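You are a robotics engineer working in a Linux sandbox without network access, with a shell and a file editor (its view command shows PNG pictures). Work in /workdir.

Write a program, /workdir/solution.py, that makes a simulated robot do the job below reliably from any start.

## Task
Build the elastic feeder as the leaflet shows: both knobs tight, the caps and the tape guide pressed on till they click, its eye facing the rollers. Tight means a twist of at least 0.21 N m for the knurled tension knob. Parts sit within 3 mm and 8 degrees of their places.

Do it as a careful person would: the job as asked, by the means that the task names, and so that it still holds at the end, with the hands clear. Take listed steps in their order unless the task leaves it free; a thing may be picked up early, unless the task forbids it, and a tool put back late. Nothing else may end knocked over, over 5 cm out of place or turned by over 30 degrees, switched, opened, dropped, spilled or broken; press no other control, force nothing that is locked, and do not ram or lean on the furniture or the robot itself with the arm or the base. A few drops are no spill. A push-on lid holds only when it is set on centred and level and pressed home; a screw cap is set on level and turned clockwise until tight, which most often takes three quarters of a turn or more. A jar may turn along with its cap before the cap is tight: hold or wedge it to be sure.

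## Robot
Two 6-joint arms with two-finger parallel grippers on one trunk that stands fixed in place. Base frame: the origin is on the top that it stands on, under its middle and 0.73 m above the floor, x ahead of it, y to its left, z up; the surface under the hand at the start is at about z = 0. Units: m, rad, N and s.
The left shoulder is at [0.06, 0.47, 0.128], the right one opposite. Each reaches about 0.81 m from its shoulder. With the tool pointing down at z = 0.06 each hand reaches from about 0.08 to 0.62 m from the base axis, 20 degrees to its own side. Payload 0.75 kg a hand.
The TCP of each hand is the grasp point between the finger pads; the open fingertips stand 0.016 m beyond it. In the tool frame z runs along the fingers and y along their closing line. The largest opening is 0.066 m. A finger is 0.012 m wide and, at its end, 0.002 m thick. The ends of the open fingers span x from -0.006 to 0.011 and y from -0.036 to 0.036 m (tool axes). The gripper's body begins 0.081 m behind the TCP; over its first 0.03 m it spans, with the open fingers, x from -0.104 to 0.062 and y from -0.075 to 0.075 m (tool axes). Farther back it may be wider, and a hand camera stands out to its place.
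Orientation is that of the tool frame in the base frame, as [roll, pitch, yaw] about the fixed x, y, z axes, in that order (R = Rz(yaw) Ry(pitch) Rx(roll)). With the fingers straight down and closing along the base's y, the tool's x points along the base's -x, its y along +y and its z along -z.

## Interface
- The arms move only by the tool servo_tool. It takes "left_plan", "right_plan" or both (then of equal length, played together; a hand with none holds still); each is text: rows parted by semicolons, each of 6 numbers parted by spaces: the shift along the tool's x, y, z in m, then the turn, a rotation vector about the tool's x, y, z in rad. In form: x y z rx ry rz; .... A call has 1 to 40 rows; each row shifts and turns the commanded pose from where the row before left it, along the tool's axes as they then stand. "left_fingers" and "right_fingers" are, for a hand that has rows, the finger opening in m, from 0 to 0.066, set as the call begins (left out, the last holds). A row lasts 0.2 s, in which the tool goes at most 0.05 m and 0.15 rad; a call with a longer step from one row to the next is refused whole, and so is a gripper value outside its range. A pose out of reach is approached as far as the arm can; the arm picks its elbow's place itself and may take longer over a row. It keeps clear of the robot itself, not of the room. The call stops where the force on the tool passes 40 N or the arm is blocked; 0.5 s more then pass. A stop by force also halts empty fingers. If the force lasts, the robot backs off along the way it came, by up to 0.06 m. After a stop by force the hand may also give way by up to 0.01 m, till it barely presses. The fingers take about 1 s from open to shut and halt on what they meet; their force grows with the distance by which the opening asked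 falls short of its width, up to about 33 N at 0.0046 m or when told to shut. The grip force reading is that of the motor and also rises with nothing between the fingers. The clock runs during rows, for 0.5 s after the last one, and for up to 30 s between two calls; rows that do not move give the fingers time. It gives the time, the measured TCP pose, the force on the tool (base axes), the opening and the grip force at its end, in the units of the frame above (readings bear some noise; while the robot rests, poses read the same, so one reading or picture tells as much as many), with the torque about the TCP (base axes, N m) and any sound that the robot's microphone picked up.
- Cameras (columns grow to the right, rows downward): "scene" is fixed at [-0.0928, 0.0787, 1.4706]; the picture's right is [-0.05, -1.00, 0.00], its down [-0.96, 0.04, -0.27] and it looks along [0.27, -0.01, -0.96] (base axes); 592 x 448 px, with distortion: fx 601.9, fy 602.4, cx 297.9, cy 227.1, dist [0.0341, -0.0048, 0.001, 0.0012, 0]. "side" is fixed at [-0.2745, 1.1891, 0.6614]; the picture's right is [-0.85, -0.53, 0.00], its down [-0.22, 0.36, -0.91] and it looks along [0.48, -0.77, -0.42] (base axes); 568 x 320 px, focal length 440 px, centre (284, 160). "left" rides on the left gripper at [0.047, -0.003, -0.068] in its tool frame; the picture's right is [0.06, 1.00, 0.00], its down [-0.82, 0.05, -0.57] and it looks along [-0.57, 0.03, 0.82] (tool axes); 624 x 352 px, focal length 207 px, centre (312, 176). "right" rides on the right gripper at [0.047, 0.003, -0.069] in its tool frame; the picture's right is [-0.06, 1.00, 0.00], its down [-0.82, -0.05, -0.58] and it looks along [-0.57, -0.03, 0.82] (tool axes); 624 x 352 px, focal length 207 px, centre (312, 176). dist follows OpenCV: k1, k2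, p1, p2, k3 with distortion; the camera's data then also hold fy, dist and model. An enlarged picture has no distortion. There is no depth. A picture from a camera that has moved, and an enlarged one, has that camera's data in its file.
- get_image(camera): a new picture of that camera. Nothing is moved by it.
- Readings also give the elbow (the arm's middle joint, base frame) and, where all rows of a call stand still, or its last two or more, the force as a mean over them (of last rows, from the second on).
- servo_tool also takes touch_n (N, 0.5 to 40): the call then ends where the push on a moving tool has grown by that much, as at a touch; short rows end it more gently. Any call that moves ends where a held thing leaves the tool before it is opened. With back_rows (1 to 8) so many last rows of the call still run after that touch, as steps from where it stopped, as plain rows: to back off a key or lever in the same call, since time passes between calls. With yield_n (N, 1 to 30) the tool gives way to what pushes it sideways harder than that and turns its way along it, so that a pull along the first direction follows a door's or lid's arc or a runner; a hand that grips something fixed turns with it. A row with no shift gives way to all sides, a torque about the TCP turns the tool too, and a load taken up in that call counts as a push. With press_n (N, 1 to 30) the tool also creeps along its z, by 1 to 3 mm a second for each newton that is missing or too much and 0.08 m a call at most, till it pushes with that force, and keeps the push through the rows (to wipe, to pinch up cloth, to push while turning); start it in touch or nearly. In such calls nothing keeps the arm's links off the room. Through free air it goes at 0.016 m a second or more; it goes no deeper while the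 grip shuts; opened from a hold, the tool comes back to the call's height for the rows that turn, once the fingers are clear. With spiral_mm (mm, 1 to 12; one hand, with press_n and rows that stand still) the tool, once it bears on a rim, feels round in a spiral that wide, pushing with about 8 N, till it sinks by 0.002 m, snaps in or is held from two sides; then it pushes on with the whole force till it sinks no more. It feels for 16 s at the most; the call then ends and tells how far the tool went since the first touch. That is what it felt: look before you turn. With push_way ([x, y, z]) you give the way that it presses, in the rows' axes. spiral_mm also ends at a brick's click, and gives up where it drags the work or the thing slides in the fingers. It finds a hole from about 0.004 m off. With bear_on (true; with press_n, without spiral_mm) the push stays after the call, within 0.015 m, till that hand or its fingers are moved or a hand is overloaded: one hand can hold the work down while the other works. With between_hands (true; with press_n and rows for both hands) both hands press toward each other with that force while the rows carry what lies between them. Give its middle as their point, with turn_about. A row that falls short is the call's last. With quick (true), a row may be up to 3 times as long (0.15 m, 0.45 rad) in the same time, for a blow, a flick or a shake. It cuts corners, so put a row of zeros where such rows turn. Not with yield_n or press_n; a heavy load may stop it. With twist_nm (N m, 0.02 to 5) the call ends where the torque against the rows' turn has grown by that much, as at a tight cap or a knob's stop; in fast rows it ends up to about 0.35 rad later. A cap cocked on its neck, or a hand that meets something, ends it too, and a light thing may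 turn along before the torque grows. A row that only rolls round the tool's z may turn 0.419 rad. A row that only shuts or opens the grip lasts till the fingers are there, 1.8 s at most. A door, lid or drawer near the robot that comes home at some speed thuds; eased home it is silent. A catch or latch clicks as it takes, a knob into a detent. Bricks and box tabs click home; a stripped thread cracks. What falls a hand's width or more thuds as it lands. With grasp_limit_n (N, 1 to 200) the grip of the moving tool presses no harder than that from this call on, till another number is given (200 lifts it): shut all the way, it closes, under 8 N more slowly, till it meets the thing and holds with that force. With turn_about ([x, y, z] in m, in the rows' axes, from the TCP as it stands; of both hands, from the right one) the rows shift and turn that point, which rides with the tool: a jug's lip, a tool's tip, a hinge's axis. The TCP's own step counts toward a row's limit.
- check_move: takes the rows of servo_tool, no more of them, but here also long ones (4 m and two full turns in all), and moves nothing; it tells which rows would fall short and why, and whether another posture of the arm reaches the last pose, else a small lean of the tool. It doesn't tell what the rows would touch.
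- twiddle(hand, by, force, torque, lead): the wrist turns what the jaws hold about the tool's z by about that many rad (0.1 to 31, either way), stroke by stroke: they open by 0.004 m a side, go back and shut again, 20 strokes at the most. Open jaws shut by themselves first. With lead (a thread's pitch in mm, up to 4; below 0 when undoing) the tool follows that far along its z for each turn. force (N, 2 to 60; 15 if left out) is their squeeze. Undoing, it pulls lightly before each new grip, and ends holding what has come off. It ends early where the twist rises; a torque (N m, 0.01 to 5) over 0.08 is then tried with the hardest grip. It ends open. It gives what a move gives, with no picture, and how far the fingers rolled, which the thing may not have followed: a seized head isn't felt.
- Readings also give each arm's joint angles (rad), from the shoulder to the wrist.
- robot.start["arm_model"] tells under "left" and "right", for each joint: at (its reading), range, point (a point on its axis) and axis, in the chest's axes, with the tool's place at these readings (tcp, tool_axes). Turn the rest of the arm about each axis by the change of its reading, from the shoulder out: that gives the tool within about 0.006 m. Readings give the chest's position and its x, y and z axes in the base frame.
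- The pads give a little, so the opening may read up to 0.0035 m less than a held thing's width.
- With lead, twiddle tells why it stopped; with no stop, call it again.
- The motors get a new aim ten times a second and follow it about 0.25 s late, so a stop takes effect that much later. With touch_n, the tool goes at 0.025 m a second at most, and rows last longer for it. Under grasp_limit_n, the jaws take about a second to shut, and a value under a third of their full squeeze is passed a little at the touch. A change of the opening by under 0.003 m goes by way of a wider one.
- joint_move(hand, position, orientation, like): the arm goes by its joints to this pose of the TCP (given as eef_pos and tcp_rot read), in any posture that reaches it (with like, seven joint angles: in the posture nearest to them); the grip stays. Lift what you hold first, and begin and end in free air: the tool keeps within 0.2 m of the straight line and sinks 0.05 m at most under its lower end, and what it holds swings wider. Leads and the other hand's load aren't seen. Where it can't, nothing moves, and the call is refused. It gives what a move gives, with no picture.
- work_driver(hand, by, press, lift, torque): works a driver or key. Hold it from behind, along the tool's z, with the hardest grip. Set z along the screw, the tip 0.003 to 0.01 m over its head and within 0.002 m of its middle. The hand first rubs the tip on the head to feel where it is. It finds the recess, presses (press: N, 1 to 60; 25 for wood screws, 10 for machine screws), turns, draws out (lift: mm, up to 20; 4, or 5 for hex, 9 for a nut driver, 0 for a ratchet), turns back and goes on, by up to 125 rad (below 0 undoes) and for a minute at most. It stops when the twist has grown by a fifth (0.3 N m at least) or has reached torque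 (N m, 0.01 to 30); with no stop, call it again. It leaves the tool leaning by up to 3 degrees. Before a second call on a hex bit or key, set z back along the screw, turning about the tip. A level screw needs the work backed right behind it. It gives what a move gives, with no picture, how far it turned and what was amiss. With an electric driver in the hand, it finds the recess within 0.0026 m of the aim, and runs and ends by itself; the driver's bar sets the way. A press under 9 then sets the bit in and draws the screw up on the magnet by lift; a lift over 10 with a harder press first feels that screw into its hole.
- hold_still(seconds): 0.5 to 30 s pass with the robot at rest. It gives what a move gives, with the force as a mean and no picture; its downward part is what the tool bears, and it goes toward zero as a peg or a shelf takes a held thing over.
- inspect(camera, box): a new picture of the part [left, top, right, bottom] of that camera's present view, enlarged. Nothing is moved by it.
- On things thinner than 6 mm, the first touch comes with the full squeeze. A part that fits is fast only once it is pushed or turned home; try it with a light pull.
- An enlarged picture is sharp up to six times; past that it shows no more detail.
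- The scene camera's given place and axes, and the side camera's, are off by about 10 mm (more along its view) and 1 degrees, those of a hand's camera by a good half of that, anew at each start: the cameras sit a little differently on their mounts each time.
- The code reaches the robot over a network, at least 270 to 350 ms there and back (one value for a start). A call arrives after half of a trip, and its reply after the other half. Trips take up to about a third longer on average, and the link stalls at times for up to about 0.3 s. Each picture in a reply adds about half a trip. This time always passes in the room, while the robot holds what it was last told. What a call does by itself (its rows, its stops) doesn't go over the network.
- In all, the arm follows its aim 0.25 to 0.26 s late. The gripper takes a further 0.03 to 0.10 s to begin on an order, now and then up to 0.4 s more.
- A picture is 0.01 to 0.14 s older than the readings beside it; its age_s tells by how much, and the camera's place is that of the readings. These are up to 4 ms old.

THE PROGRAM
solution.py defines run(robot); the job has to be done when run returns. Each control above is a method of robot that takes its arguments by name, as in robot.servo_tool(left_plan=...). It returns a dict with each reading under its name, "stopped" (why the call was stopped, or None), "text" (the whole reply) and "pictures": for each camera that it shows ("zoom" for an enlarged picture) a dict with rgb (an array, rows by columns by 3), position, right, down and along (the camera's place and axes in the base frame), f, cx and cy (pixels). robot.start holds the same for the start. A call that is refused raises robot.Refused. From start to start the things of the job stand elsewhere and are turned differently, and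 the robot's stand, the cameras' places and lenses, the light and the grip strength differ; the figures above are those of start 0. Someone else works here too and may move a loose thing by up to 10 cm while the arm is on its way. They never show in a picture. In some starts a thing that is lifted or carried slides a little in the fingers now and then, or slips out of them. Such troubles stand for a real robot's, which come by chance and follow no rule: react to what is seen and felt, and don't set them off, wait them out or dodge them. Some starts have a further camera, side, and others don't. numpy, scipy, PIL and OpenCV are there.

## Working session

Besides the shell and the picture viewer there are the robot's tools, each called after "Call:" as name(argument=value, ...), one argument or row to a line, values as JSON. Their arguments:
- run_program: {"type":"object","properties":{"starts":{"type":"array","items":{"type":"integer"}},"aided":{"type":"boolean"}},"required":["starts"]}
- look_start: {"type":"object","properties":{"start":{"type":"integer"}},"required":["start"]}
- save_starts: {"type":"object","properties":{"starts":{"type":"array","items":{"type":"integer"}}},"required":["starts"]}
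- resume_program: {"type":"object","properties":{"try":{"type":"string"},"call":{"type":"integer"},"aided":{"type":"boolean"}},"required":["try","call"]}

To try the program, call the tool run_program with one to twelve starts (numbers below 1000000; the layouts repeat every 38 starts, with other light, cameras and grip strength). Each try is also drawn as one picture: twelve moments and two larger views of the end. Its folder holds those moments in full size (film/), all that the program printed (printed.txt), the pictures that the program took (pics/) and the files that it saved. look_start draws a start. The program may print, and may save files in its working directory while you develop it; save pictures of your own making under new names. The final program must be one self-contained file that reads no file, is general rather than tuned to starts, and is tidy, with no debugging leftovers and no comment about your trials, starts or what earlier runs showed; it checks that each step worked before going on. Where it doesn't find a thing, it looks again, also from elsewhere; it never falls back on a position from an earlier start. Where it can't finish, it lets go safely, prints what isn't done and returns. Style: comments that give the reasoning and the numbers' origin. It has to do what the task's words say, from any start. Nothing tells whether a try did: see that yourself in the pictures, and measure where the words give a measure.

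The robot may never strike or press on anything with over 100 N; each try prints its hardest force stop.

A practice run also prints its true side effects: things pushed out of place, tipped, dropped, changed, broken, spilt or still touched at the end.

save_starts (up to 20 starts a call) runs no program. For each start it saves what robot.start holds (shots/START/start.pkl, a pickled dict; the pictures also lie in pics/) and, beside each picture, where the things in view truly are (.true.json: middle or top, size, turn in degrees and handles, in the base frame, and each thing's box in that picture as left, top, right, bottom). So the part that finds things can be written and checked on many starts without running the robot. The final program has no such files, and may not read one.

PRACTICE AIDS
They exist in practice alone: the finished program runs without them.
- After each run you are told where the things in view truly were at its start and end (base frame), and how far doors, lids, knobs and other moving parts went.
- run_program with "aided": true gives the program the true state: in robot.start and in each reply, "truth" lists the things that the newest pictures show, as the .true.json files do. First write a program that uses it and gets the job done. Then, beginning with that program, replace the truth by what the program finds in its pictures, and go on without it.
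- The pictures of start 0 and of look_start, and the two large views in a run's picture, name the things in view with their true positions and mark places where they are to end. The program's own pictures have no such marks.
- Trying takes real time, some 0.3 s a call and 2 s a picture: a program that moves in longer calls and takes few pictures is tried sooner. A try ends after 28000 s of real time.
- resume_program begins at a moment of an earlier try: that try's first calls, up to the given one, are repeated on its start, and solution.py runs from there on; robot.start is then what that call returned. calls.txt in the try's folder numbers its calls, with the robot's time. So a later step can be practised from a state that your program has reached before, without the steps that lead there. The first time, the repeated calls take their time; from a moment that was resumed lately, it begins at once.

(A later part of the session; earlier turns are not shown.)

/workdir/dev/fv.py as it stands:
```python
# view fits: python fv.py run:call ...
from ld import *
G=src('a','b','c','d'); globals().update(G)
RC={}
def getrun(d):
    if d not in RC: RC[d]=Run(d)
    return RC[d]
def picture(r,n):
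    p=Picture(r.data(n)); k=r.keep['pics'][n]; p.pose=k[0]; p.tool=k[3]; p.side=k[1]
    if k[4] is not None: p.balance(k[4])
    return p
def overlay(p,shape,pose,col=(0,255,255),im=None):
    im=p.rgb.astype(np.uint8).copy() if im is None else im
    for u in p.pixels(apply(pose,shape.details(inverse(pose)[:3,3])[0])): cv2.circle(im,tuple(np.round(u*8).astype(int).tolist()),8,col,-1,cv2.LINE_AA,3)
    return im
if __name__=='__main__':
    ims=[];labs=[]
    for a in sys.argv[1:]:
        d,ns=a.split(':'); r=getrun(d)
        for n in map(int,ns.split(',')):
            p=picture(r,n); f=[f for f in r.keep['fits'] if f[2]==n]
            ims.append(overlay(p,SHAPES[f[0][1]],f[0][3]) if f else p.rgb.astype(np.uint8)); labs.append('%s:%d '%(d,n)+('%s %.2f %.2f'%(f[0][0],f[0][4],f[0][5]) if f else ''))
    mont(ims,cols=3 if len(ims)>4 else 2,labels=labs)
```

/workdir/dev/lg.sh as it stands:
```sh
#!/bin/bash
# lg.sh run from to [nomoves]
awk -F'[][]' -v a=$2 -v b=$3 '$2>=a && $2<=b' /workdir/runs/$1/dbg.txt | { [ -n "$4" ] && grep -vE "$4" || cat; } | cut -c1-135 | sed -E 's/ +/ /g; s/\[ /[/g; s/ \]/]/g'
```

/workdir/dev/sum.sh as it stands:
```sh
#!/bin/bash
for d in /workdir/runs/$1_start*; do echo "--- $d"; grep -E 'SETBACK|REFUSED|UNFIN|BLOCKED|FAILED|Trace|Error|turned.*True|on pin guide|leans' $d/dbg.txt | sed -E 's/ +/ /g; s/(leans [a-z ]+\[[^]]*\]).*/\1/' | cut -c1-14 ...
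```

Call:
run_program(
  starts=[315,319,317,318,320,322,328,329,332,333],
)

```text
start 315: the program ran to its end; ended at 1444 s after 812 calls; force stops 0; side effects: none; picture: runs/041_start315/film.png
truly, at the start (base frame, m): feeder base middle [0.275, -0.06, 0.052], turned -90.0 degrees; brake pad middle [0.397, 0.036, 0.004], turned -81.0 degrees; spool plate middle [0.383, 0.241, 0.005], turned 14.0 degrees; black elastic spool middle [0.076, 0.334, 0.026], turned -11.0 degrees; spool collar middle [0.379, -0.115, 0.006], turned -132.0 degrees; brake pad middle [0.117, 0.208, 0.004], turned -6.0 degrees; spool plate middle [0.377, 0.139, 0.005], turned 24.0 degrees; white elastic spool middle [0.237, 0.153, 0.026], turned 80.0 degrees; spool collar middle [0.179, 0.332, 0.006], turned -75.0 degrees; small roller middle [0.322, -0.424, 0.015], turned -33.0 degrees; large roller middle [0.619, -0.361, 0.015], turned 115.0 degrees; small roller middle [0.198, -0.326, 0.015], turned -84.0 degrees; roller bridge middle [0.468, -0.322, 0.005], turned 63.0 degrees; knurled tension knob middle [0.378, -0.179, 0.008], turned -177.0 degrees; knurled tension knob middle [0.408, -0.25, 0.008], turned 25.0 degrees; pin cap middle [0.129, -0.126, 0.009], turned 75.0 degrees
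truly, at the end (base frame, m): feeder base middle [0.276, -0.06, 0.052], turned -90.0 degrees; brake pad middle [0.288, 0.037, 0.017], turned -91.0 degrees; spool plate middle [0.288, -0.043, 0.025], turned -6.0 degrees; black elastic spool middle [0.288, 0.038, 0.056], turned -51.0 degrees; spool collar middle [0.288, 0.038, 0.088], turned -103.0 degrees; brake pad middle [0.288, -0.043, 0.017], turned 15.0 degrees; spool plate middle [0.289, 0.038, 0.025], turned 15.0 degrees; white elastic spool middle [0.288, -0.042, 0.056], turned 70.0 degrees; spool collar middle [0.288, -0.043, 0.088], turned 163.0 degrees; small roller middle [0.233, -0.123, 0.028], turned 7.0 degrees; large roller middle [0.275, -0.124, 0.028], turned -85.0 degrees; small roller middle [0.318, -0.124, 0.028], turned -111.0 degrees; roller bridge middle [0.276, -0.123, 0.048], turned 90.0 degrees; knurled tension knob middle [0.288, -0.042, 0.101], turned -152.0 degrees; knurled tension knob middle [0.288, 0.038, 0.101], turned 33.0 degrees; pin cap middle [0.233, -0.124, 0.061], turned 54.0 degrees
The feeder is built.

start 319: the program ran to its end; ended at 1685 s after 951 calls; force stops 0; side effects: none; picture: runs/041_start319/film.png
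truly, at the start (base frame, m): feeder base middle [0.209, 0.186, 0.052], turned -17.0 degrees; brake pad middle [0.187, 0.326, 0.004], turned -21.0 degrees; spool plate middle [0.443, 0.249, 0.005], turned 62.0 degrees; black elastic spool middle [0.443, 0.468, 0.026], turned -170.0 degrees; spool collar middle [0.336, 0.35, 0.006], turned -65.0 degrees; brake pad middle [0.426, 0.153, 0.004], turned 2.0 degrees; spool plate middle [0.222, 0.405, 0.005], turned -36.0 degrees; white elastic spool middle [0.33, 0.467, 0.026], turned 23.0 degrees; spool collar middle [0.414, 0.401, 0.006], turned 133.0 degrees; small roller middle [0.471, -0.118, 0.015], turned 110.0 degrees; large roller middle [0.407, -0.096, 0.015], turned 107.0 degrees; small roller middle [0.348, -0.219, 0.015], turned 176.0 degrees; roller bridge middle [0.435, -0.322, 0.005], turned 128.0 degrees; knurled tension knob middle [0.314, -0.136, 0.008], turned -84.0 degrees; knurled tension knob middle [0.45, -0.197, 0.008], turned -54.0 degrees; pin cap middle [0.267, 0.004, 0.009], turned 74.0 degrees
truly, at the end (base frame, m): feeder base middle [0.209, 0.186, 0.052], turned -17.0 degrees; spool plate middle [0.119, 0.226, 0.025], turned 25.0 degrees; black elastic spool middle [0.118, 0.225, 0.056], turned 114.0 degrees; spool collar middle [0.119, 0.225, 0.088], turned -122.0 degrees; spool plate middle [0.196, 0.202, 0.025], turned -79.0 degrees; white elastic spool middle [0.196, 0.202, 0.056], turned -33.0 degrees; spool collar middle [0.196, 0.202, 0.088], turned 77.0 degrees; small roller middle [0.258, 0.127, 0.028], turned 153.0 degrees; large roller middle [0.271, 0.167, 0.028], turned 71.0 degrees; small roller middle [0.283, 0.207, 0.028], turned 179.0 degrees; roller bridge middle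 [0.271, 0.167, 0.048], turned 163.0 degrees; knurled tension knob middle [0.119, 0.225, 0.101], turned -93.0 degrees; knurled tension knob middle [0.195, 0.202, 0.101], turned -45.0 degrees; pin cap middle [0.258, 0.127, 0.061], turned 79.0 degrees; pin cap middle [0.283, 0.207, 0.061], turned 56.0 degrees; tape guide middle [0.324, 0.151, 0.035], turned -16.0 degrees
The feeder is built.

start 317: the program ran to its end; ended at 2044 s after 1111 calls; force stops 13, the hardest at 54 N; side effects: none; picture: runs/041_start317/film.png
truly, at the start (base frame, m): feeder base middle [0.281, -0.073, 0.052], turned -87.0 degrees; brake pad middle [0.21, 0.172, 0.004], turned 176.0 degrees; spool plate middle [0.4, 0.157, 0.005], turned 179.0 degrees; black elastic spool middle [0.221, 0.342, 0.026], turned 60.0 degrees; spool collar middle [0.33, 0.143, 0.006], turned 15.0 degrees; brake pad middle [0.451, 0.075, 0.004], turned 61.0 degrees; spool plate middle [0.573, 0.34, 0.005], turned -134.0 degrees; white elastic spool middle [0.394, 0.44, 0.026], turned -161.0 degrees; spool collar middle [0.394, 0.343, 0.006], turned -56.0 degrees; small roller middle [0.219, -0.428, 0.015], turned -32.0 degrees; large roller middle [0.299, -0.43, 0.015], turned -118.0 degrees; small roller middle [0.469, -0.122, 0.015], turned -45.0 degrees; roller bridge middle [0.529, -0.4, 0.005], turned -173.0 degrees; knurled tension knob middle [0.399, -0.031, 0.008], turned 13.0 degrees; knurled tension knob middle [0.366, -0.371, 0.008], turned -74.0 degrees; pin cap middle [0.596, -0.251, 0.009], turned 88.0 degrees
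truly, at the end (base frame, m): feeder base middle [0.281, -0.073, 0.052], turned -87.0 degrees; brake pad middle [0.288, 0.026, 0.017], turned 168.0 degrees; spool plate middle [0.292, -0.055, 0.025], turned 160.0 degrees; black elastic spool middle [0.287, 0.026, 0.056], turned 23.0 degrees; spool collar middle [0.292, -0.055, 0.088], turned 11.0 degrees; spool plate middle [0.288, 0.025, 0.025], turned 156.0 degrees; white elastic spool middle [0.292, -0.053, 0.056], turned 75.0 degrees; spool collar middle [0.288, 0.025, 0.088], turned -105.0 degrees; small roller middle [0.326, -0.134, 0.028], turned -19.0 degrees; large roller middle [0.284, -0.136, 0.028], turned -86.0 degrees; small roller middle [0.241, -0.139, 0.028], turned -33.0 degrees; roller bridge middle [0.283, -0.136, 0.048], turned 93.0 degrees; knurled tension knob middle [0.292, -0.054, 0.101], turned 0.0 degrees; knurled tension knob middle [0.288, 0.026, 0.101], turned -60.0 degrees; pin cap middle [0.326, -0.134, 0.061], turned -131.0 degrees; pin cap middle [0.242, -0.139, 0.061], turned -172.0 degrees
The feeder is built.

start 318: the program ran to its end; ended at 1629 s after 908 calls; force stops 0; side effects: none; picture: runs/041_start318/film.png
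truly, at the start (base frame, m): feeder base middle [0.26, 0.077, 0.052], turned -89.0 degrees; brake pad middle [0.299, 0.485, 0.004], turned -34.0 degrees; spool plate middle [0.39, 0.432, 0.005], turned -139.0 degrees; black elastic spool middle [0.355, 0.299, 0.026], turned -117.0 degrees; spool collar middle [0.416, 0.171, 0.006], turned 84.0 degrees; brake pad middle [0.398, 0.064, 0.004], turned -15.0 degrees; spool plate middle [0.498, 0.363, 0.005], turned -178.0 degrees; white elastic spool middle [0.512, 0.462, 0.026], turned 84.0 degrees; spool collar middle [0.079, 0.277, 0.006], turned -17.0 degrees; small roller middle [0.381, 0.123, 0.015], turned 44.0 degrees; large roller middle [0.4, -0.16, 0.015], turned -59.0 degrees; small roller middle [0.398, -0.072, 0.015], turned -79.0 degrees; roller bridge middle [0.3, -0.217, 0.005], turned -103.0 degrees; knurled tension knob middle [0.3, -0.289, 0.008], turned -115.0 degrees; knurled tension knob middle [0.411, -0.427, 0.008], turned 27.0 degrees; pin cap middle [0.276, -0.34, 0.009], turned -112.0 degrees
truly, at the end (base frame, m): feeder base middle [0.26, 0.077, 0.052], turned -89.0 degrees; brake pad middle [0.272, 0.095, 0.017], turned -93.0 degrees; spool plate middle [0.272, 0.095, 0.025], turned 173.0 degrees; black elastic spool middle [0.27, 0.175, 0.056], turned -145.0 degrees; spool collar middle [0.27, 0.174, 0.088], turned 84.0 degrees; brake pad middle [0.27, 0.174, 0.017], turned -23.0 degrees; spool plate middle [0.27, 0.175, 0.025], turned 133.0 degrees; white elastic spool middle [0.272, 0.095, 0.056], turned 25.0 degrees; spool collar middle [0.272, 0.094, 0.088], turned 15.0 degrees; small roller middle [0.304, 0.013, 0.028], turned 66.0 degrees; large roller middle [0.261,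 0.012, 0.028], turned -58.0 degrees; small roller middle [0.22, 0.012, 0.028], turned -48.0 degrees; roller bridge middle [0.262, 0.013, 0.048], turned -89.0 degrees; knurled tension knob middle [0.272, 0.095, 0.101], turned -70.0 degrees; knurled tension knob middle [0.27, 0.175, 0.101], turned 104.0 degrees; pin cap middle [0.304, 0.014, 0.061], turned -82.0 degrees
The feeder is built.

start 320: the program ran to its end; ended at 1660 s after 964 calls; force stops 0; side effects: none; picture: runs/041_start320/film.png
truly, at the start (base frame, m): feeder base middle [0.331, 0.074, 0.052], turned 2.0 degrees; brake pad middle [0.447, 0.206, 0.004], turned -134.0 degrees; spool plate middle [0.222, 0.25, 0.005], turned 22.0 degrees; black elastic spool middle [0.335, 0.461, 0.026], turned -27.0 degrees; spool collar middle [0.572, 0.445, 0.006], turned -21.0 degrees; brake pad middle [0.312, 0.23, 0.004], turned -97.0 degrees; spool plate middle [0.221, 0.482, 0.005], turned 7.0 degrees; white elastic spool middle [0.469, 0.511, 0.026], turned 23.0 degrees; spool collar middle [0.371, 0.357, 0.006], turned 144.0 degrees; small roller middle [0.235, -0.152, 0.015], turned 13.0 degrees; large roller middle [0.359, -0.101, 0.015], turned 41.0 degrees; small roller middle [0.373, -0.199, 0.015], turned 82.0 degrees; roller bridge middle [0.501, -0.255, 0.005], turned 98.0 degrees; knurled tension knob middle [0.397, -0.384, 0.008], turned -175.0 degrees; knurled tension knob middle [0.288, -0.165, 0.008], turned 68.0 degrees; pin cap middle [0.562, -0.311, 0.009], turned -28.0 degrees
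truly, at the end (base frame, m): feeder base middle [0.331, 0.074, 0.052], turned 2.0 degrees; brake pad middle [0.313, 0.086, 0.017], turned -144.0 degrees; spool plate middle [0.233, 0.082, 0.025], turned -6.0 degrees; black elastic spool middle [0.233, 0.083, 0.056], turned -95.0 degrees; spool collar middle [0.313, 0.085, 0.088], turned -80.0 degrees; brake pad middle [0.232, 0.082, 0.017], turned -126.0 degrees; spool plate middle [0.312, 0.086, 0.025], turned -42.0 degrees; white elastic spool middle [0.313, 0.085, 0.056], turned -27.0 degrees; spool collar middle [0.232, 0.082, 0.088], turned 96.0 degrees; small roller middle [0.394, 0.118, 0.028], turned 33.0 degrees; large roller middle [0.395, 0.076, 0.028], turned 23.0 degrees; small roller middle [0.396, 0.035, 0.028], turned 74.0 degrees; roller bridge middle [0.395, 0.077, 0.048], turned -177.0 degrees; knurled tension knob middle [0.232, 0.083, 0.101], turned -159.0 degrees; knurled tension knob middle [0.312, 0.085, 0.101], turned 67.0 degrees; pin cap middle [0.396, 0.034, 0.061], turned 12.0 degrees
The feeder is built.

start 322: the program ran to its end; ended at 1810 s after 1020 calls; force stops 0; side effects: none; picture: runs/041_start322/film.png
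truly, at the start (base frame, m): feeder base middle [0.42, -0.003, 0.052], turned -99.0 degrees; brake pad middle [0.267, 0.349, 0.004], turned -134.0 degrees; spool plate middle [0.236, 0.016, 0.005], turned -74.0 degrees; black elastic spool middle [0.535, 0.265, 0.026], turned 89.0 degrees; spool collar middle [0.617, 0.309, 0.006], turned 92.0 degrees; brake pad middle [0.371, 0.398, 0.004], turned -21.0 degrees; spool plate middle [0.322, 0.205, 0.005], turned -175.0 degrees; white elastic spool middle [0.129, 0.017, 0.026], turned 44.0 degrees; spool collar middle [0.155, 0.301, 0.006], turned -171.0 degrees; small roller middle [0.417, -0.388, 0.015], turned 52.0 degrees; large roller middle [0.271, -0.227, 0.015], turned -59.0 degrees; small roller middle [0.557, -0.282, 0.015], turned -2.0 degrees; roller bridge middle [0.189, -0.36, 0.005], turned -7.0 degrees; knurled tension knob middle [0.337, -0.264, 0.008], turned -63.0 degrees; knurled tension knob middle [0.445, -0.204, 0.008], turned 16.0 degrees; pin cap middle [0.277, -0.133, 0.009], turned -110.0 degrees
truly, at the end (base frame, m): feeder base middle [0.42, -0.003, 0.052], turned -99.0 degrees; brake pad middle [0.448, 0.092, 0.017], turned -43.0 degrees; spool plate middle [0.436, 0.013, 0.025], turned -64.0 degrees; black elastic spool middle [0.447, 0.093, 0.056], turned 130.0 degrees; spool collar middle [0.435, 0.013, 0.088], turned 59.0 degrees; brake pad middle [0.435, 0.013, 0.017], turned -101.0 degrees; spool plate middle [0.448, 0.093, 0.025], turned -104.0 degrees; white elastic spool middle [0.435, 0.013, 0.056], turned 85.0 degrees; spool collar middle [0.447, 0.092, 0.088], turned -59.0 degrees; small roller middle [0.37, -0.059, 0.028], turned 84.0 degrees; large roller middle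 [0.41, -0.066, 0.028], turned -77.0 degrees; small roller middle [0.453, -0.072, 0.028], turned -81.0 degrees; roller bridge middle [0.411, -0.067, 0.048], turned 81.0 degrees; knurled tension knob middle [0.435, 0.013, 0.101], turned -28.0 degrees; knurled tension knob middle [0.447, 0.092, 0.101], turned 63.0 degrees; pin cap middle [0.369, -0.06, 0.061], turned -107.0 degrees
The feeder is built.

start 328: the program ran to its end; ended at 1774 s after 1035 calls; force stops 0; side effects: none; picture: runs/041_start328/film.png
truly, at the start (base frame, m): feeder base middle [0.233, 0.068, 0.052], turned -145.0 degrees; brake pad middle [0.62, 0.429, 0.004], turned -99.0 degrees; spool plate middle [0.442, 0.2, 0.005], turned 52.0 degrees; black elastic spool middle [0.431, 0.357, 0.026], turned -130.0 degrees; spool collar middle [0.537, 0.472, 0.006], turned 1.0 degrees; brake pad middle [0.464, 0.279, 0.004], turned 155.0 degrees; spool plate middle [0.33, 0.259, 0.005], turned 130.0 degrees; white elastic spool middle [0.358, 0.475, 0.026], turned 29.0 degrees; spool collar middle [0.425, 0.043, 0.006], turned 10.0 degrees; small roller middle [0.231, -0.168, 0.015], turned 34.0 degrees; large roller middle [0.443, -0.009, 0.015], turned -10.0 degrees; small roller middle [0.347, -0.288, 0.015], turned -117.0 degrees; roller bridge middle [0.416, -0.129, 0.005], turned -94.0 degrees; knurled tension knob middle [0.148, -0.222, 0.008], turned -137.0 degrees; knurled tension knob middle [0.582, -0.286, 0.008], turned 152.0 degrees; pin cap middle [0.174, -0.107, 0.009], turned 154.0 degrees
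truly, at the end (base frame, m): feeder base middle [0.234, 0.068, 0.052], turned -146.0 degrees; brake pad middle [0.322, 0.113, 0.017], turned 119.0 degrees; spool plate middle [0.256, 0.068, 0.025], turned 28.0 degrees; black elastic spool middle [0.321, 0.113, 0.056], turned -166.0 degrees; spool collar middle [0.321, 0.114, 0.088], turned -47.0 degrees; brake pad middle [0.256, 0.068, 0.017], turned -179.0 degrees; spool plate middle [0.322, 0.113, 0.025], turned 123.0 degrees; white elastic spool middle [0.256, 0.068, 0.056], turned -76.0 degrees; spool collar middle [0.255, 0.068, 0.088], turned 4.0 degrees; small roller middle [0.204, -0.003, 0.028], turned 68.0 degrees; large roller middle [0.181, 0.031, 0.028], turned -35.0 degrees; small roller middle [0.157, 0.066, 0.028], turned -63.0 degrees; roller bridge middle [0.181, 0.033, 0.048], turned 35.0 degrees; knurled tension knob middle [0.255, 0.068, 0.101], turned -174.0 degrees; knurled tension knob middle [0.321, 0.113, 0.101], turned -177.0 degrees; pin cap middle [0.157, 0.066, 0.061], turned 158.0 degrees
The feeder is built.

start 329: the program ran to its end; ended at 1623 s after 892 calls; force stops 0; side effects: none; picture: runs/041_start329/film.png
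truly, at the start (base frame, m): feeder base middle [0.325, -0.11, 0.052], turned -90.0 degrees; brake pad middle [0.561, 0.188, 0.004], turned -116.0 degrees; spool plate middle [0.559, 0.306, 0.005], turned -23.0 degrees; black elastic spool middle [0.228, 0.394, 0.026], turned 112.0 degrees; spool collar middle [0.481, 0.25, 0.006], turned -119.0 degrees; brake pad middle [0.43, 0.006, 0.004], turned 28.0 degrees; spool plate middle [0.422, 0.099, 0.005], turned -111.0 degrees; white elastic spool middle [0.21, 0.199, 0.026], turned -79.0 degrees; spool collar middle [0.294, 0.082, 0.006], turned -136.0 degrees; small roller middle [0.44, -0.05, 0.015], turned -171.0 degrees; large roller middle [0.467, -0.127, 0.015], turned -162.0 degrees; small roller middle [0.346, -0.334, 0.015], turned 176.0 degrees; roller bridge middle [0.182, -0.269, 0.005], turned 101.0 degrees; knurled tension knob middle [0.631, -0.398, 0.008], turned -159.0 degrees; knurled tension knob middle [0.509, -0.454, 0.008], turned -104.0 degrees; pin cap middle [0.42, -0.115, 0.009], turned -103.0 degrees
truly, at the end (base frame, m): feeder base middle [0.325, -0.11, 0.052], turned -90.0 degrees; brake pad middle [0.337, -0.093, 0.017], turned -107.0 degrees; spool plate middle [0.338, -0.092, 0.025], turned 59.0 degrees; black elastic spool middle [0.337, -0.012, 0.056], turned 110.0 degrees; spool collar middle [0.337, -0.092, 0.088], turned -119.0 degrees; brake pad middle [0.338, -0.012, 0.017], turned -3.0 degrees; spool plate middle [0.338, -0.012, 0.025], turned -132.0 degrees; white elastic spool middle [0.337, -0.092, 0.056], turned -119.0 degrees; spool collar middle [0.338, -0.012, 0.088], turned -136.0 degrees; small roller middle [0.367, -0.173, 0.028], turned 168.0 degrees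; large roller middle [0.325, -0.175, 0.028], turned 98.0 degrees; small roller middle [0.283, -0.173, 0.028], turned -154.0 degrees; roller bridge middle [0.324, -0.175, 0.048], turned 90.0 degrees; knurled tension knob middle [0.337, -0.092, 0.101], turned -15.0 degrees; knurled tension knob middle [0.337, -0.012, 0.101], turned -71.0 degrees; pin cap middle [0.367, -0.174, 0.061], turned -74.0 degrees
The feeder is built.

start 332: the program ran to its end; ended at 1652 s after 926 calls; force stops 0; side effects: none; picture: runs/041_start332/film.png
truly, at the start (base frame, m): feeder base middle [0.365, -0.01, 0.052], turned 85.0 degrees; brake pad middle [0.222, 0.028, 0.004], turned 8.0 degrees; spool plate middle [0.361, 0.46, 0.005], turned 139.0 degrees; black elastic spool middle [0.501, 0.435, 0.026], turned 101.0 degrees; spool collar middle [0.149, 0.222, 0.006], turned -38.0 degrees; brake pad middle [0.165, 0.316, 0.004], turned -140.0 degrees; spool plate middle [0.554, 0.344, 0.005], turned -109.0 degrees; white elastic spool middle [0.456, 0.311, 0.026], turned 29.0 degrees; spool collar middle [0.339, 0.236, 0.006], turned 119.0 degrees; small roller middle [0.474, -0.062, 0.015], turned -163.0 degrees; large roller middle [0.236, -0.125, 0.015], turned 149.0 degrees; small roller middle [0.251, 0.081, 0.015], turned -109.0 degrees; roller bridge middle [0.387, -0.311, 0.005], turned -67.0 degrees; knurled tension knob middle [0.566, -0.262, 0.008], turned -28.0 degrees; knurled tension knob middle [0.525, -0.346, 0.008], turned -1.0 degrees; pin cap middle [0.467, -0.004, 0.009], turned 80.0 degrees
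truly, at the end (base frame, m): feeder base middle [0.365, -0.01, 0.052], turned 85.0 degrees; brake pad middle [0.346, -0.106, 0.017], turned -18.0 degrees; spool plate middle [0.345, -0.106, 0.025], turned 34.0 degrees; black elastic spool middle [0.346, -0.108, 0.056], turned -115.0 degrees; spool collar middle [0.352, -0.027, 0.088], turned 15.0 degrees; brake pad middle [0.352, -0.028, 0.017], turned 85.0 degrees; spool plate middle [0.352, -0.028, 0.025], turned -154.0 degrees; white elastic spool middle [0.352, -0.027, 0.056], turned -16.0 degrees; spool collar middle [0.346, -0.107, 0.088], turned 132.0 degrees; small roller middle [0.329, 0.057, 0.028], turned -178.0 degrees; large roller middle [0.371, 0.053, 0.028], turned -175.0 degrees; small roller middle [0.413, 0.05, 0.028], turned -104.0 degrees; roller bridge middle [0.371, 0.053, 0.048], turned 86.0 degrees; knurled tension knob middle [0.352, -0.027, 0.101], turned -86.0 degrees; knurled tension knob middle [0.345, -0.107, 0.101], turned 10.0 degrees; pin cap middle [0.328, 0.057, 0.061], turned 106.0 degrees
The feeder is built.

start 333: the program ran to its end; ended at 1505 s after 825 calls; force stops 0; side effects: none; picture: runs/041_start333/film.png
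truly, at the start (base frame, m): feeder base middle [0.267, -0.086, 0.052], turned 16.0 degrees; brake pad middle [0.401, 0.067, 0.004], turned 125.0 degrees; spool plate middle [0.36, 0.317, 0.005], turned 91.0 degrees; black elastic spool middle [0.19, 0.356, 0.026], turned 30.0 degrees; spool collar middle [0.295, 0.174, 0.006], turned 64.0 degrees; brake pad middle [0.27, 0.097, 0.004], turned -152.0 degrees; spool plate middle [0.405, 0.15, 0.005], turned -130.0 degrees; white elastic spool middle [0.419, 0.417, 0.026], turned 53.0 degrees; spool collar middle [0.345, 0.077, 0.006], turned -166.0 degrees; small roller middle [0.516, -0.279, 0.015], turned 40.0 degrees; large roller middle [0.334, -0.491, 0.015], turned -123.0 degrees; small roller middle [0.455, -0.034, 0.015], turned -78.0 degrees; roller bridge middle [0.237, -0.238, 0.005], turned -105.0 degrees; knurled tension knob middle [0.385, -0.238, 0.008], turned -139.0 degrees; knurled tension knob middle [0.567, -0.411, 0.008], turned 95.0 degrees; pin cap middle [0.491, -0.207, 0.009], turned -159.0 degrees
truly, at the end (base frame, m): feeder base middle [0.267, -0.086, 0.052], turned 16.0 degrees; brake pad middle [0.17, -0.102, 0.017], turned 92.0 degrees; spool plate middle [0.246, -0.079, 0.025], turned 6.0 degrees; black elastic spool middle [0.169, -0.102, 0.056], turned -134.0 degrees; spool collar middle [0.246, -0.079, 0.088], turned 39.0 degrees; brake pad middle [0.246, -0.079, 0.017], turned -166.0 degrees; spool plate middle [0.169, -0.101, 0.025], turned -164.0 degrees; white elastic spool middle [0.247, -0.079, 0.056], turned -11.0 degrees; spool collar middle [0.17, -0.102, 0.088], turned 170.0 degrees; small roller middle [0.34, -0.108, 0.028], turned 76.0 degrees; large roller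 middle [0.328, -0.067, 0.028], turned -57.0 degrees; small roller middle [0.317, -0.027, 0.028], turned -53.0 degrees; roller bridge middle [0.329, -0.067, 0.048], turned 17.0 degrees; knurled tension knob middle [0.246, -0.079, 0.101], turned -139.0 degrees; knurled tension knob middle [0.169, -0.102, 0.101], turned 132.0 degrees; pin cap middle [0.316, -0.027, 0.061], turned -163.0 degrees
The feeder is built.
```

```bash
cd /workdir/dev; ./sum.sh 041 | grep -v "leans\|otherwise than\|turned\|snaps: 3\|on pin guide" | cut -c1-130; grep -h fingers ../runs/041_*/dbg.txt | awk '{print $NF}' | tr '\n' ' '; grep "leaflet" ../runs/041_start317/dbg.txt
```

```text
--- /workdir/runs/041_start315
--- /workdir/runs/041_start317
[334] SETBACK the pad can't be made out in the hand
[518] SETBACK the spool can't be made out in the hand
[529] SETBACK the left arm was held up: it didn't arrive
[543] SETBACK the spool didn't get down to the table
[556] SETBACK the left arm was held up: it didn't arrive
[568] SETBACK the left arm was held up: stopped (left hand): the force on the tool passed its limit at 51 N (the readings are from
[580] SETBACK the left arm was held up: stopped (left hand): the force on the tool passed its limit at 40 N (the readings are from
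[589] SETBACK the left arm was held up: stopped (left hand): the force on the tool passed its limit at 40 N (the readings are from
[601] SETBACK the left arm was held up: stopped (left hand): the force on the tool passed its limit at 40 N (the readings are from
[617] SETBACK the spool didn't get down to the table
[630] SETBACK the spool didn't get down to the table
[643] SETBACK the left arm was held up: stopped (left hand): the force on the tool passed its limit at 42 N (the readings are from
[659] SETBACK the spool didn't get down to the table
[674] SETBACK the spool didn't get down to the table
[687] SETBACK the left arm was held up: stopped (left hand): the force on the tool passed its limit at 44 N (the readings are from
[700] SETBACK the left arm was held up: stopped (left hand): the force on the tool passed its limit at 41 N (the readings are from
[714] SETBACK the spool didn't get down to the table
[814] SETBACK the collar slipped out
--- /workdir/runs/041_start318
--- /workdir/runs/041_start319
[126] entered large roller 1.3 BLOCKED
--- /workdir/runs/041_start320
[77] entered small roller -1.2 BLOCKED
[162] entered small roller 1.2 BLOCKED
--- /workdir/runs/041_start322
[376] entered pad -1.4 BLOCKED
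--- /workdir/runs/041_start328
[133] entered large roller 2.1 BLOCKED
[360] entered pad 3.2 BLOCKED
[374] entered pad 3.0 BLOCKED
[384] entered pad 3.3 BLOCKED
[387] SETBACK the pad won't go onto the pin
[502] SETBACK the plate slipped out
--- /workdir/runs/041_start329
[466] SETBACK the spool slipped out
--- /workdir/runs/041_start332
--- /workdir/runs/041_start333
8.1 6.2 24.7 6.4 10.9 1.8 5.6 34.1 5.8 29.2 0.9 2.3 13.4 7.2 4.6 1.2 4.3 0.6 6.8 4.5 [49] leaflet [0.52 0.03]
```

```bash
cd /workdir/dev; ./lg.sh 041_start317 508 570 | cut -c1-150; ./lg.sh 041_start317 714 740 | cut -c1-150;  ./lg.sh 041_start317 328 350 | cut -c1-150 | grep -v "\] \. "; python fv.py 041_start317:333,334,517,518,527,540
```

```text
[508] measure spool [0.3 0.3] yaw 0 z 0.4 0.58
[509] . l 0 [394. 433. 87.] err [0.3 0.9 0.4] F [0. -0. 2.] w 63.6 t [-0. 0. -3. -1.] 
[510] . l 0 [395. 438. 75.] err [0.3 0.4 0.] F [0. 0. 1.] w 63.6 t [-0. 0. -3. -1.] 
[511] measure spool [-0.1 0.] yaw 0 z 0.5 0.6
[512] . l 0 [394. 438. 39.] err [0.3 0.3 -0.1] F [0. -0. 1.] w 63.6 t [-0. 0. -3. -1.] 
[513] . l 5 [395. 438. 39.] err [0.9 0.2 -0.3] F [-1. -1. 7.] w 54.1 t [-0. 0. -3. -1.] 
[514] load spool [10.3 0.2 36.1] moved [0.3 0.8 1.2] [0.3 -0.6 0.] 0.68
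[515] . l 32 [288. -56. 177.] err [1. 1.9 -5.1] F [-1. 0. -3.] w 53.6 t [-0. 0. -3. -1.] 
[516] . l 0 [292. -57. 170.] err [-1.3 -0.6 10.] F [-2. -0. 17.] w 53.6 t [-0. 0. -3. -1.] 
[517] load spool [10.4 0.3 35.4] moved [-0.3 -0. 0.6] [-0.1 0.3 0.] 0.18
[518] load spool [12.5 0.2 43.3] moved [-0.5 -0.2 -7.5] [0.9 -2.4 0.] 0.26
[518] SETBACK the spool can't be made out in the hand
[519] . l 1 [293. -57. 170.] err [-0.3 -1.6 -0.2] F [-0. -0. 14.] w 53.4 t [-0. 0. -11. -1.] 
[520] . l 5 [293. -58. 170.] err [-0.2 -1.8 -0.2] F [-0. -2. 14.] w 53.4 t [-0. 0. -11. -1.] 
[521] . l 23 [144. 321. 203.] err [1. 0.7 -10.6] F [0. -0. -3.] w 53.4 t [-0. 0. -11. -1.] 
[522] . l 0 [148. 324. 192.] err [-0.1 1. -7.9] F [-1. -1. 1.] w 53.4 t [-0. 0. -11. -1.] 
[524] . l 19 [206. 216. 115.] err [0.4 0.9 -4.6] F [0. 0. -3.] w 53.4 t [-0. 0. -4. -1.] 
[525] . l 0 [211. 218. 106.] err [0.6 -0. -1.3] F [1. 0. 1.] w 53.4 t [-0. 0. -4. -1.] 
[526] load spool [10.2 0.3 36.4] moved [0.2 -0.1 -0.2] [-0.2 0. -0.] 0.16
[527] load spool [6.9 -0.6 23.6] moved [-0.5 -0.8 12.9] [9.8 5.4 0.] 0.35
[528] . l 0 [212. 208. 68.] err [7. -6.8 14.5] F [1. 2. 22.] w 54.3 t [-0. 0. -3. -1.] 
[529] . l 0 [218. 201. 65.] err [7. -17. 23.3] F [-0. -6. 29.] w 53.9 t [-0. 0. -3. -1.] 
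[529] SETBACK the left arm was held up: it didn't arrive
[530] . l 9 [211. 220. 158.] err [0.6 1.2 -12.2] F [0. 0. -3.] w 53.7 t [-0. 0. -12. -1.] 
[531] . l 0 [211. 220. 159.] err [0.7 1.2 -11.2] F [0. -1. -2.] w 53.7 t [-0. 0. -12. -1.] 
[532] . l 5 [212. 219. 160.] err [0.9 0.9 -10.5] F [0. -1. -2.] w 53.7 t [-0. 0. -12. -1.] 
[533] . l 19 [124. 319. 202.] err [0.6 1.4 -11.7] F [1. -0. -1.] w 53.7 t [-0. 0. -12. -1.] 
[534] . l 0 [131. 320. 191.] err [1.1 1.2 -9.2] F [-0. 1. 1.] w 53.7 t [-0. 0. -12. -1.] 
[536] . l 36 [171. 211. 102.] err [-0.8 1.2 -4.7] F [-0. 0. -3.] w 53.7 t [-0. 0. -5. -1.] 
[537] . l 0 [178. 212. 93.] err [0.6 -0.2 -1.6] F [-0. -1. 2.] w 53.7 t [-0. 0. -5. -1.] 
[538] load spool [6.7 -0.4 22.1] moved [-0.3 0.4 1.5] [0.3 0.3 0.1] 0.35
[539] load spool [10.3 -0.7 29.8] moved [-0.6 0. -7.1] [5.3 14.5 -0.] 0.45
[540] . l 0 [176. 208. 68.] err [4.4 -1.5 5.3] F [2. 5. 15.] w 54.0 t [-0. 0. -3. -1.] 
[541] . l 0 [184. 205. 64.] err [7.1 -7.1 12.9] F [6. 1. 22.] w 53.9 t [-0. 0. -3. -1.] 
[542] . l 4 [185. 204. 60.] err [8.4 -7.4 21.3] F [1. 0. 0.] w 53.9 t [-0. 0. -12. -1.] stopped in row 3 (left hand): the force
[543] . l 6 [185. 205. 60.] err [0.1 0.4 -0.2] F [1. -1. 1.] w 53.9 t [-0. 0. -12. -1.] 
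[543] SETBACK the spool didn't get down to the table
[544] . l 8 [185. 204. 173.] err [-0.8 -0.8 3.3] F [0. -1. -4.] w 53.9 t [-0. 0. -12. -1.] 
[545] . l 0 [186. 204. 167.] err [0.9 -0.1 -3.] F [0. -1. 0.] w 53.9 t [-0. 0. -12. -1.] 
[546] . l 5 [186. 204. 167.] err [0.7 0. -3.4] F [0. -1. 0.] w 53.9 t [-0. 0. -12. -1.] 
[547] . l 14 [190. 360. 201.] err [-1.3 0.5 -12.7] F [1. -0. -2.] w 53.9 t [-0. 0. -12. -1.] 
[548] . l 0 [194. 364. 190.] err [-1.7 0.3 -9.8] F [-0. -1. 1.] w 53.9 t [-0. 0. -12. -1.] 
[550] . l 42 [292. 303. 95.] err [3.2 7.1 -16.3] F [-3. -1. 0.] w 53.9 t [-0. 0. -4. -1.] 
[551] . l 42 [288. 298. 106.] err [-1. 2.2 -5.8] F [0. -1. -4.] w 53.9 t [-0. 0. -4. -1.] 
[552] . l 0 [293. 302. 97.] err [0.3 0.8 -2.5] F [1. -0. 1.] w 53.9 t [-0. 0. -4. -1.] 
[553] load spool [10.6 -0.7 30.5] moved [-0. -0.3 -0.7] [0.4 -0.2 0.1] 0.41
[554] load spool [16.1 -0.7 35.9] moved [0.1 0.5 -8.3] [6.1 -1.3 0.1] 0.44
[555] . l 0 [292. 293. 62.] err [2.2 -3.4 8.2] F [-3. -1. 19.] w 54.0 t [-0. 0. -2. -1.] 
[556] . l 0 [293. 289. 59.] err [-0.1 -12.6 17.1] F [-14. -10. 35.] w 53.9 t [-0. 0. -2. -1.] 
[556] SETBACK the left arm was held up: it didn't arrive
[557] . l 9 [293. 303. 156.] err [0.2 1.7 -13.5] F [-1. -1. -3.] w 53.6 t [-0. 0. -12. -1.] 
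[558] . l 0 [293. 303. 158.] err [-0.2 1.3 -12.3] F [0. 0. -3.] w 53.6 t [-0. 0. -12. -1.] 
[559] . l 5 [293. 303. 158.] err [-0.3 1.3 -11.7] F [0. -0. -3.] w 53.6 t [-0. 0. -12. -1.] 
[560] . l 11 [219. 436. 201.] err [-0.9 0.8 -12.7] F [0. -0. -2.] w 53.6 t [-0. 0. -12. -1.] 
[561] . l 0 [221. 442. 191.] err [-0.8 1.1 -9.4] F [-0. -1. 1.] w 53.6 t [-0. 0. -12. -1.] 
[563] . l 13 [336. 426. 106.] err [-2.5 0.7 -5.8] F [-0. -0. -2.] w 53.6 t [-0. 0. -4. -1.] 
[564] . l 0 [339. 433. 97.] err [-0.1 1.3 -2.8] F [0. 0. 0.] w 53.6 t [-0. 0. -4. -1.] 
[565] load spool [12.2 -0.6 30.2] moved [-0.2 1.4 -0.8] [-0.2 -0.1 0.1] 0.33
[566] load spool [13. -0.5 27.4] moved [-0.4 3.9 0.8] [0.6 -0. 0.1] 0.39
[567] . l 0 [341. 424. 60.] err [2.5 1.8 6.9] F [-8. 10. 23.] w 53.6 t [-0. 0. -2. -1.] 
[568] . l 0 [341. 425. 60.] err [1.7 -3.3 18.3] F [-1. 1. 8.] w 53.6 t [-0. 0. -2. -1.] stopped (left hand): the force on the to
[568] SETBACK the left arm was held up: stopped (left hand): the force on the tool passed its limit at 51 N (the readings are from afte
[569] . l 8 [342. 424. 170.] err [1.3 -0.8 0.1] F [0. -0. -3.] w 53.6 t [-0. 0. -2. -1.] 
[570] . l 0 [342. 425. 171.] err [1.2 0.3 0.7] F [2. 0. -2.] w 53.6 t [-0. 0. -2. -1.] 
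[714] . l 6 [251. 245. 50.] err [-0.1 -0. 0.] F [1. -1. 2.] w 54.3 t [-0. 0. -5. -1.] 
[714] SETBACK the spool didn't get down to the table
[715] . l 8 [249. 244. 170.] err [-1.7 -1. 0.5] F [0. -0. -3.] w 54.3 t [-0. 0. -5. -1.] 
[716] . l 0 [252. 244. 170.] err [0.7 -1. -0.] F [0. -2. 0.] w 54.3 t [-0. 0. -5. -1.] 
[717] . l 5 [252. 244. 170.] err [1.1 -0.7 -0.] F [0. -2. -0.] w 54.3 t [-0. 0. -5. -1.] 
[718] . l 53 [128. 659. 186.] err [148.1 52.1 -28.] F [-0. -2. -3.] w 54.3 t [-0. 0. -5. -1.] 
[719] . l 53 [-21. 606. 208.] err [-0.7 -1. -6.] F [-2. 0. -3.] w 54.3 t [-0. 0. -5. -1.] 
[720] . l 0 [-25. 603. 197.] err [0.2 -0.9 -2.9] F [1. -0. 1.] w 54.3 t [-0. 0. -5. -1.] 
[722] . l 36 [197. 250. 114.] err [0.4 1.3 -5.1] F [0. -0. -4.] w 54.3 t [-0. 0. -3. -1.] 
[723] . l 0 [202. 253. 105.] err [0.8 0.5 -1.4] F [1. -2. 1.] w 54.3 t [-0. 0. -3. -1.] 
[724] load spool [20.4 0.9 30.] moved [0.7 0.2 0.6] [0.3 -0.4 0.1] 0.36
[725] load spool [29.8 1.8 40.5] moved [1.7 0.7 -13.4] [0.2 -1.4 0.8] 0.71
[726] . l 0 [198. 250. 74.] err [1.5 1.1 0.] F [0. -0. 1.] w 54.3 t [-0. 0. -2. -1.] 
[727] . l 0 [202. 252. 62.] err [1.2 0.3 -0.2] F [0. -0. 2.] w 54.3 t [-0. 0. -2. -1.] 
[728] . l 4 [203. 252. 52.] err [2.3 0.1 1.4] F [-1. 3. 9.] w 54.3 t [-0. 0. -2. -1.] 
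[729] . l 6 [204. 252. 51.] err [2.4 0.1 1.2] F [1. 4. 14.] w 54.3 t [-0. 0. -2. -1.] 
[730] . l 2 [204. 252. 51.] err [2.6 0.1 -0.] F [3. 1. 9.] w 54.3 t [-0. 0. -2. -1.] 
[731] . l 5 [203. 252. 51.] err [1.7 0.4 -0.8] F [0. 0. 2.] w 66.1 t [-0. 0. -2. -1.] 
[732] . l 4 [201. 252. 98.] err [-0.1 0.1 -2.8] F [-0. -0. -2.] w 66.1 t [-0. 0. -2. -1.] 
[732] == the white spool on the inner spindle left cost 1.1 direct [0.203 0.25] tilt 0.24 lean 0.0
[733] . l 19 [198. 247. 114.] err [0.1 0.8 -1.8] F [1. -0. -3.] w 66.1 t [-0. 0. -2. -1.] 
[734] . l 0 [203. 249. 105.] err [0.1 0. 0.7] F [-1. -1. 1.] w 66.1 t [-0. 0. -2. -1.] 
[737] leans spool [0.56, 0.28] [0.27 0.22 0.19 0.18 0.21 0.22 0.19 0.19 0.27 0.28 0.24 0.22 0.21 0.22 0.23 0.18 0.18 0.27]
[737] measure spool [-1.1 1.3] yaw 1 z -0.4 0.56
[738] . l 0 [198. 247. 86.] err [1.1 -0.3 0.6] F [0. 0. 1.] w 66.1 t [0. 1. -2. -3.] 
[739] . l 0 [202. 250. 74.] err [0.7 -0.5 0.7] F [-0. -1. 2.] w 66.1 t [0. 1. -2. -3.] 
[740] measure spool [-0. 0.] yaw 1 z -1.0 0.65
[329] load pad [3.8 -1.2 18.1] moved [-2.6 4.2 0.1] [1.2 -1.3 0.1] 0.26
[330] load pad [9.8 -2.7 8.9] moved [-8.7 -1.2 7.6] [2.4 -4. -0.] 0.24
[333] load pad [3.3 -1.1 18.2] moved [-2.2 4.5 0.1] [0.5 -0.2 0.1] 0.28
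[334] load pad [6.1 -2. 10.6] moved [-5.6 1.4 6.8] [-9. 16.2 0.2] 0.17
[334] SETBACK the pad can't be made out in the hand
[342] load pad [1.8 -0.5 20.3] moved [6. -0.2 -1.6] [0.1 0. 0.] 0.37
[343] load pad [-1.6 -5.2 14.7] moved [2.3 -3.8 4.6] [29.7 11.1 0.1] 0.21
[350] == the pad on the inner spindle left cost 1.6 direct [0.301 0.259] tilt 0.24 lean 0.0Traceback (most recent call last):
  File "/workdir/dev/fv.py", line 21, in <module>
    p=picture(r,n); f=[f for f in r.keep['fits'] if f[2]==n]
  File "/workdir/dev/fv.py", line 9, in picture
    p=Picture(r.data(n)); k=r.keep['pics'][n]; p.pose=k[0]; p.tool=k[3]; p.side=k[1]
              ~~~~~~^^^
  File "/workdir/dev/ld.py", line 21, in data
    d=dict(list(s.calls[n-1][2]['pictures'].values())[0]); d['rgb']=np.array(Image.open(s.files[n]).convert('RGB')); return d
           ~~~~~~~~~~~~~~~~~~~~~~~~~~~~~~~~~~~~~~~~~~^^^
IndexError: list index out of range
```

```bash
cd /workdir/dev; ./lg.sh 041_start317 316 329 | cut -c1-150; python fv.py 041_start317:329,333,517,527,554,725
```

```text
[316] . l 5 [295. 26. 32.] err [4.9 1.9 0.3] F [0. 4. 6.] w 39.4 t [0. 0. -1. -3.] 
[317] base left surprise 9.6 [281.4 -71.9 -87.7] [-0.3 0.2 1.8 0.1 -0.1 0.]
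[318] on pin pad [-0.5 0.6 0.4] yaw -0.0 0.58
[319] . l 7 [292. 25. 131.] err [1.6 1.1 -1.5] F [-0. 0. -2.] w 39.8 t [0. 0. -1. -3.] 
[319] DONE the pad on the outer spindle
[319] == the pad on the inner spindle left cost 1.5 direct [0.453 0.076] tilt 0.24 lean 0.0
[320] . l 12 [447. 70. 95.] err [-1.5 -2.9 -1.5] F [-0. 0. -2.] w 48.0 t [0. 0. -1. -3.] 
[321] . l 0 [453. 77. 83.] err [0.5 0.3 -1.1] F [0. -1. 1.] w 48.0 t [0. 0. -1. -3.] 
[323] measure pad [0. 0.4] yaw 0 z 0.9 0.7
[324] . l 0 [447. 71. 43.] err [-0.1 -1.1 -0.6] F [1. -1. 1.] w 48.0 t [1. -0. -1. 2.] 
[325] . l 0 [452. 76. 32.] err [-0.2 -0.5 -0.3] F [-0. 0. 0.] w 48.0 t [1. -0. -1. 2.] 
[326] measure pad [-0.5 -0.1] yaw 0 z 1.9 0.68
[327] . l 0 [452. 76. 21.] err [0.8 -0.1 -0.1] F [-0. -0. 3.] w 47.9 t [1. -0. -0. 2.] 
[328] . l 5 [456. 80. 20.] err [4.9 3.5 -0.4] F [1. 1. 7.] w 30.0 t [1. -0. -0. 2.] 
[329] load pad [3.8 -1.2 18.1] moved [-2.6 4.2 0.1] [1.2 -1.3 0.1] 0.26
```

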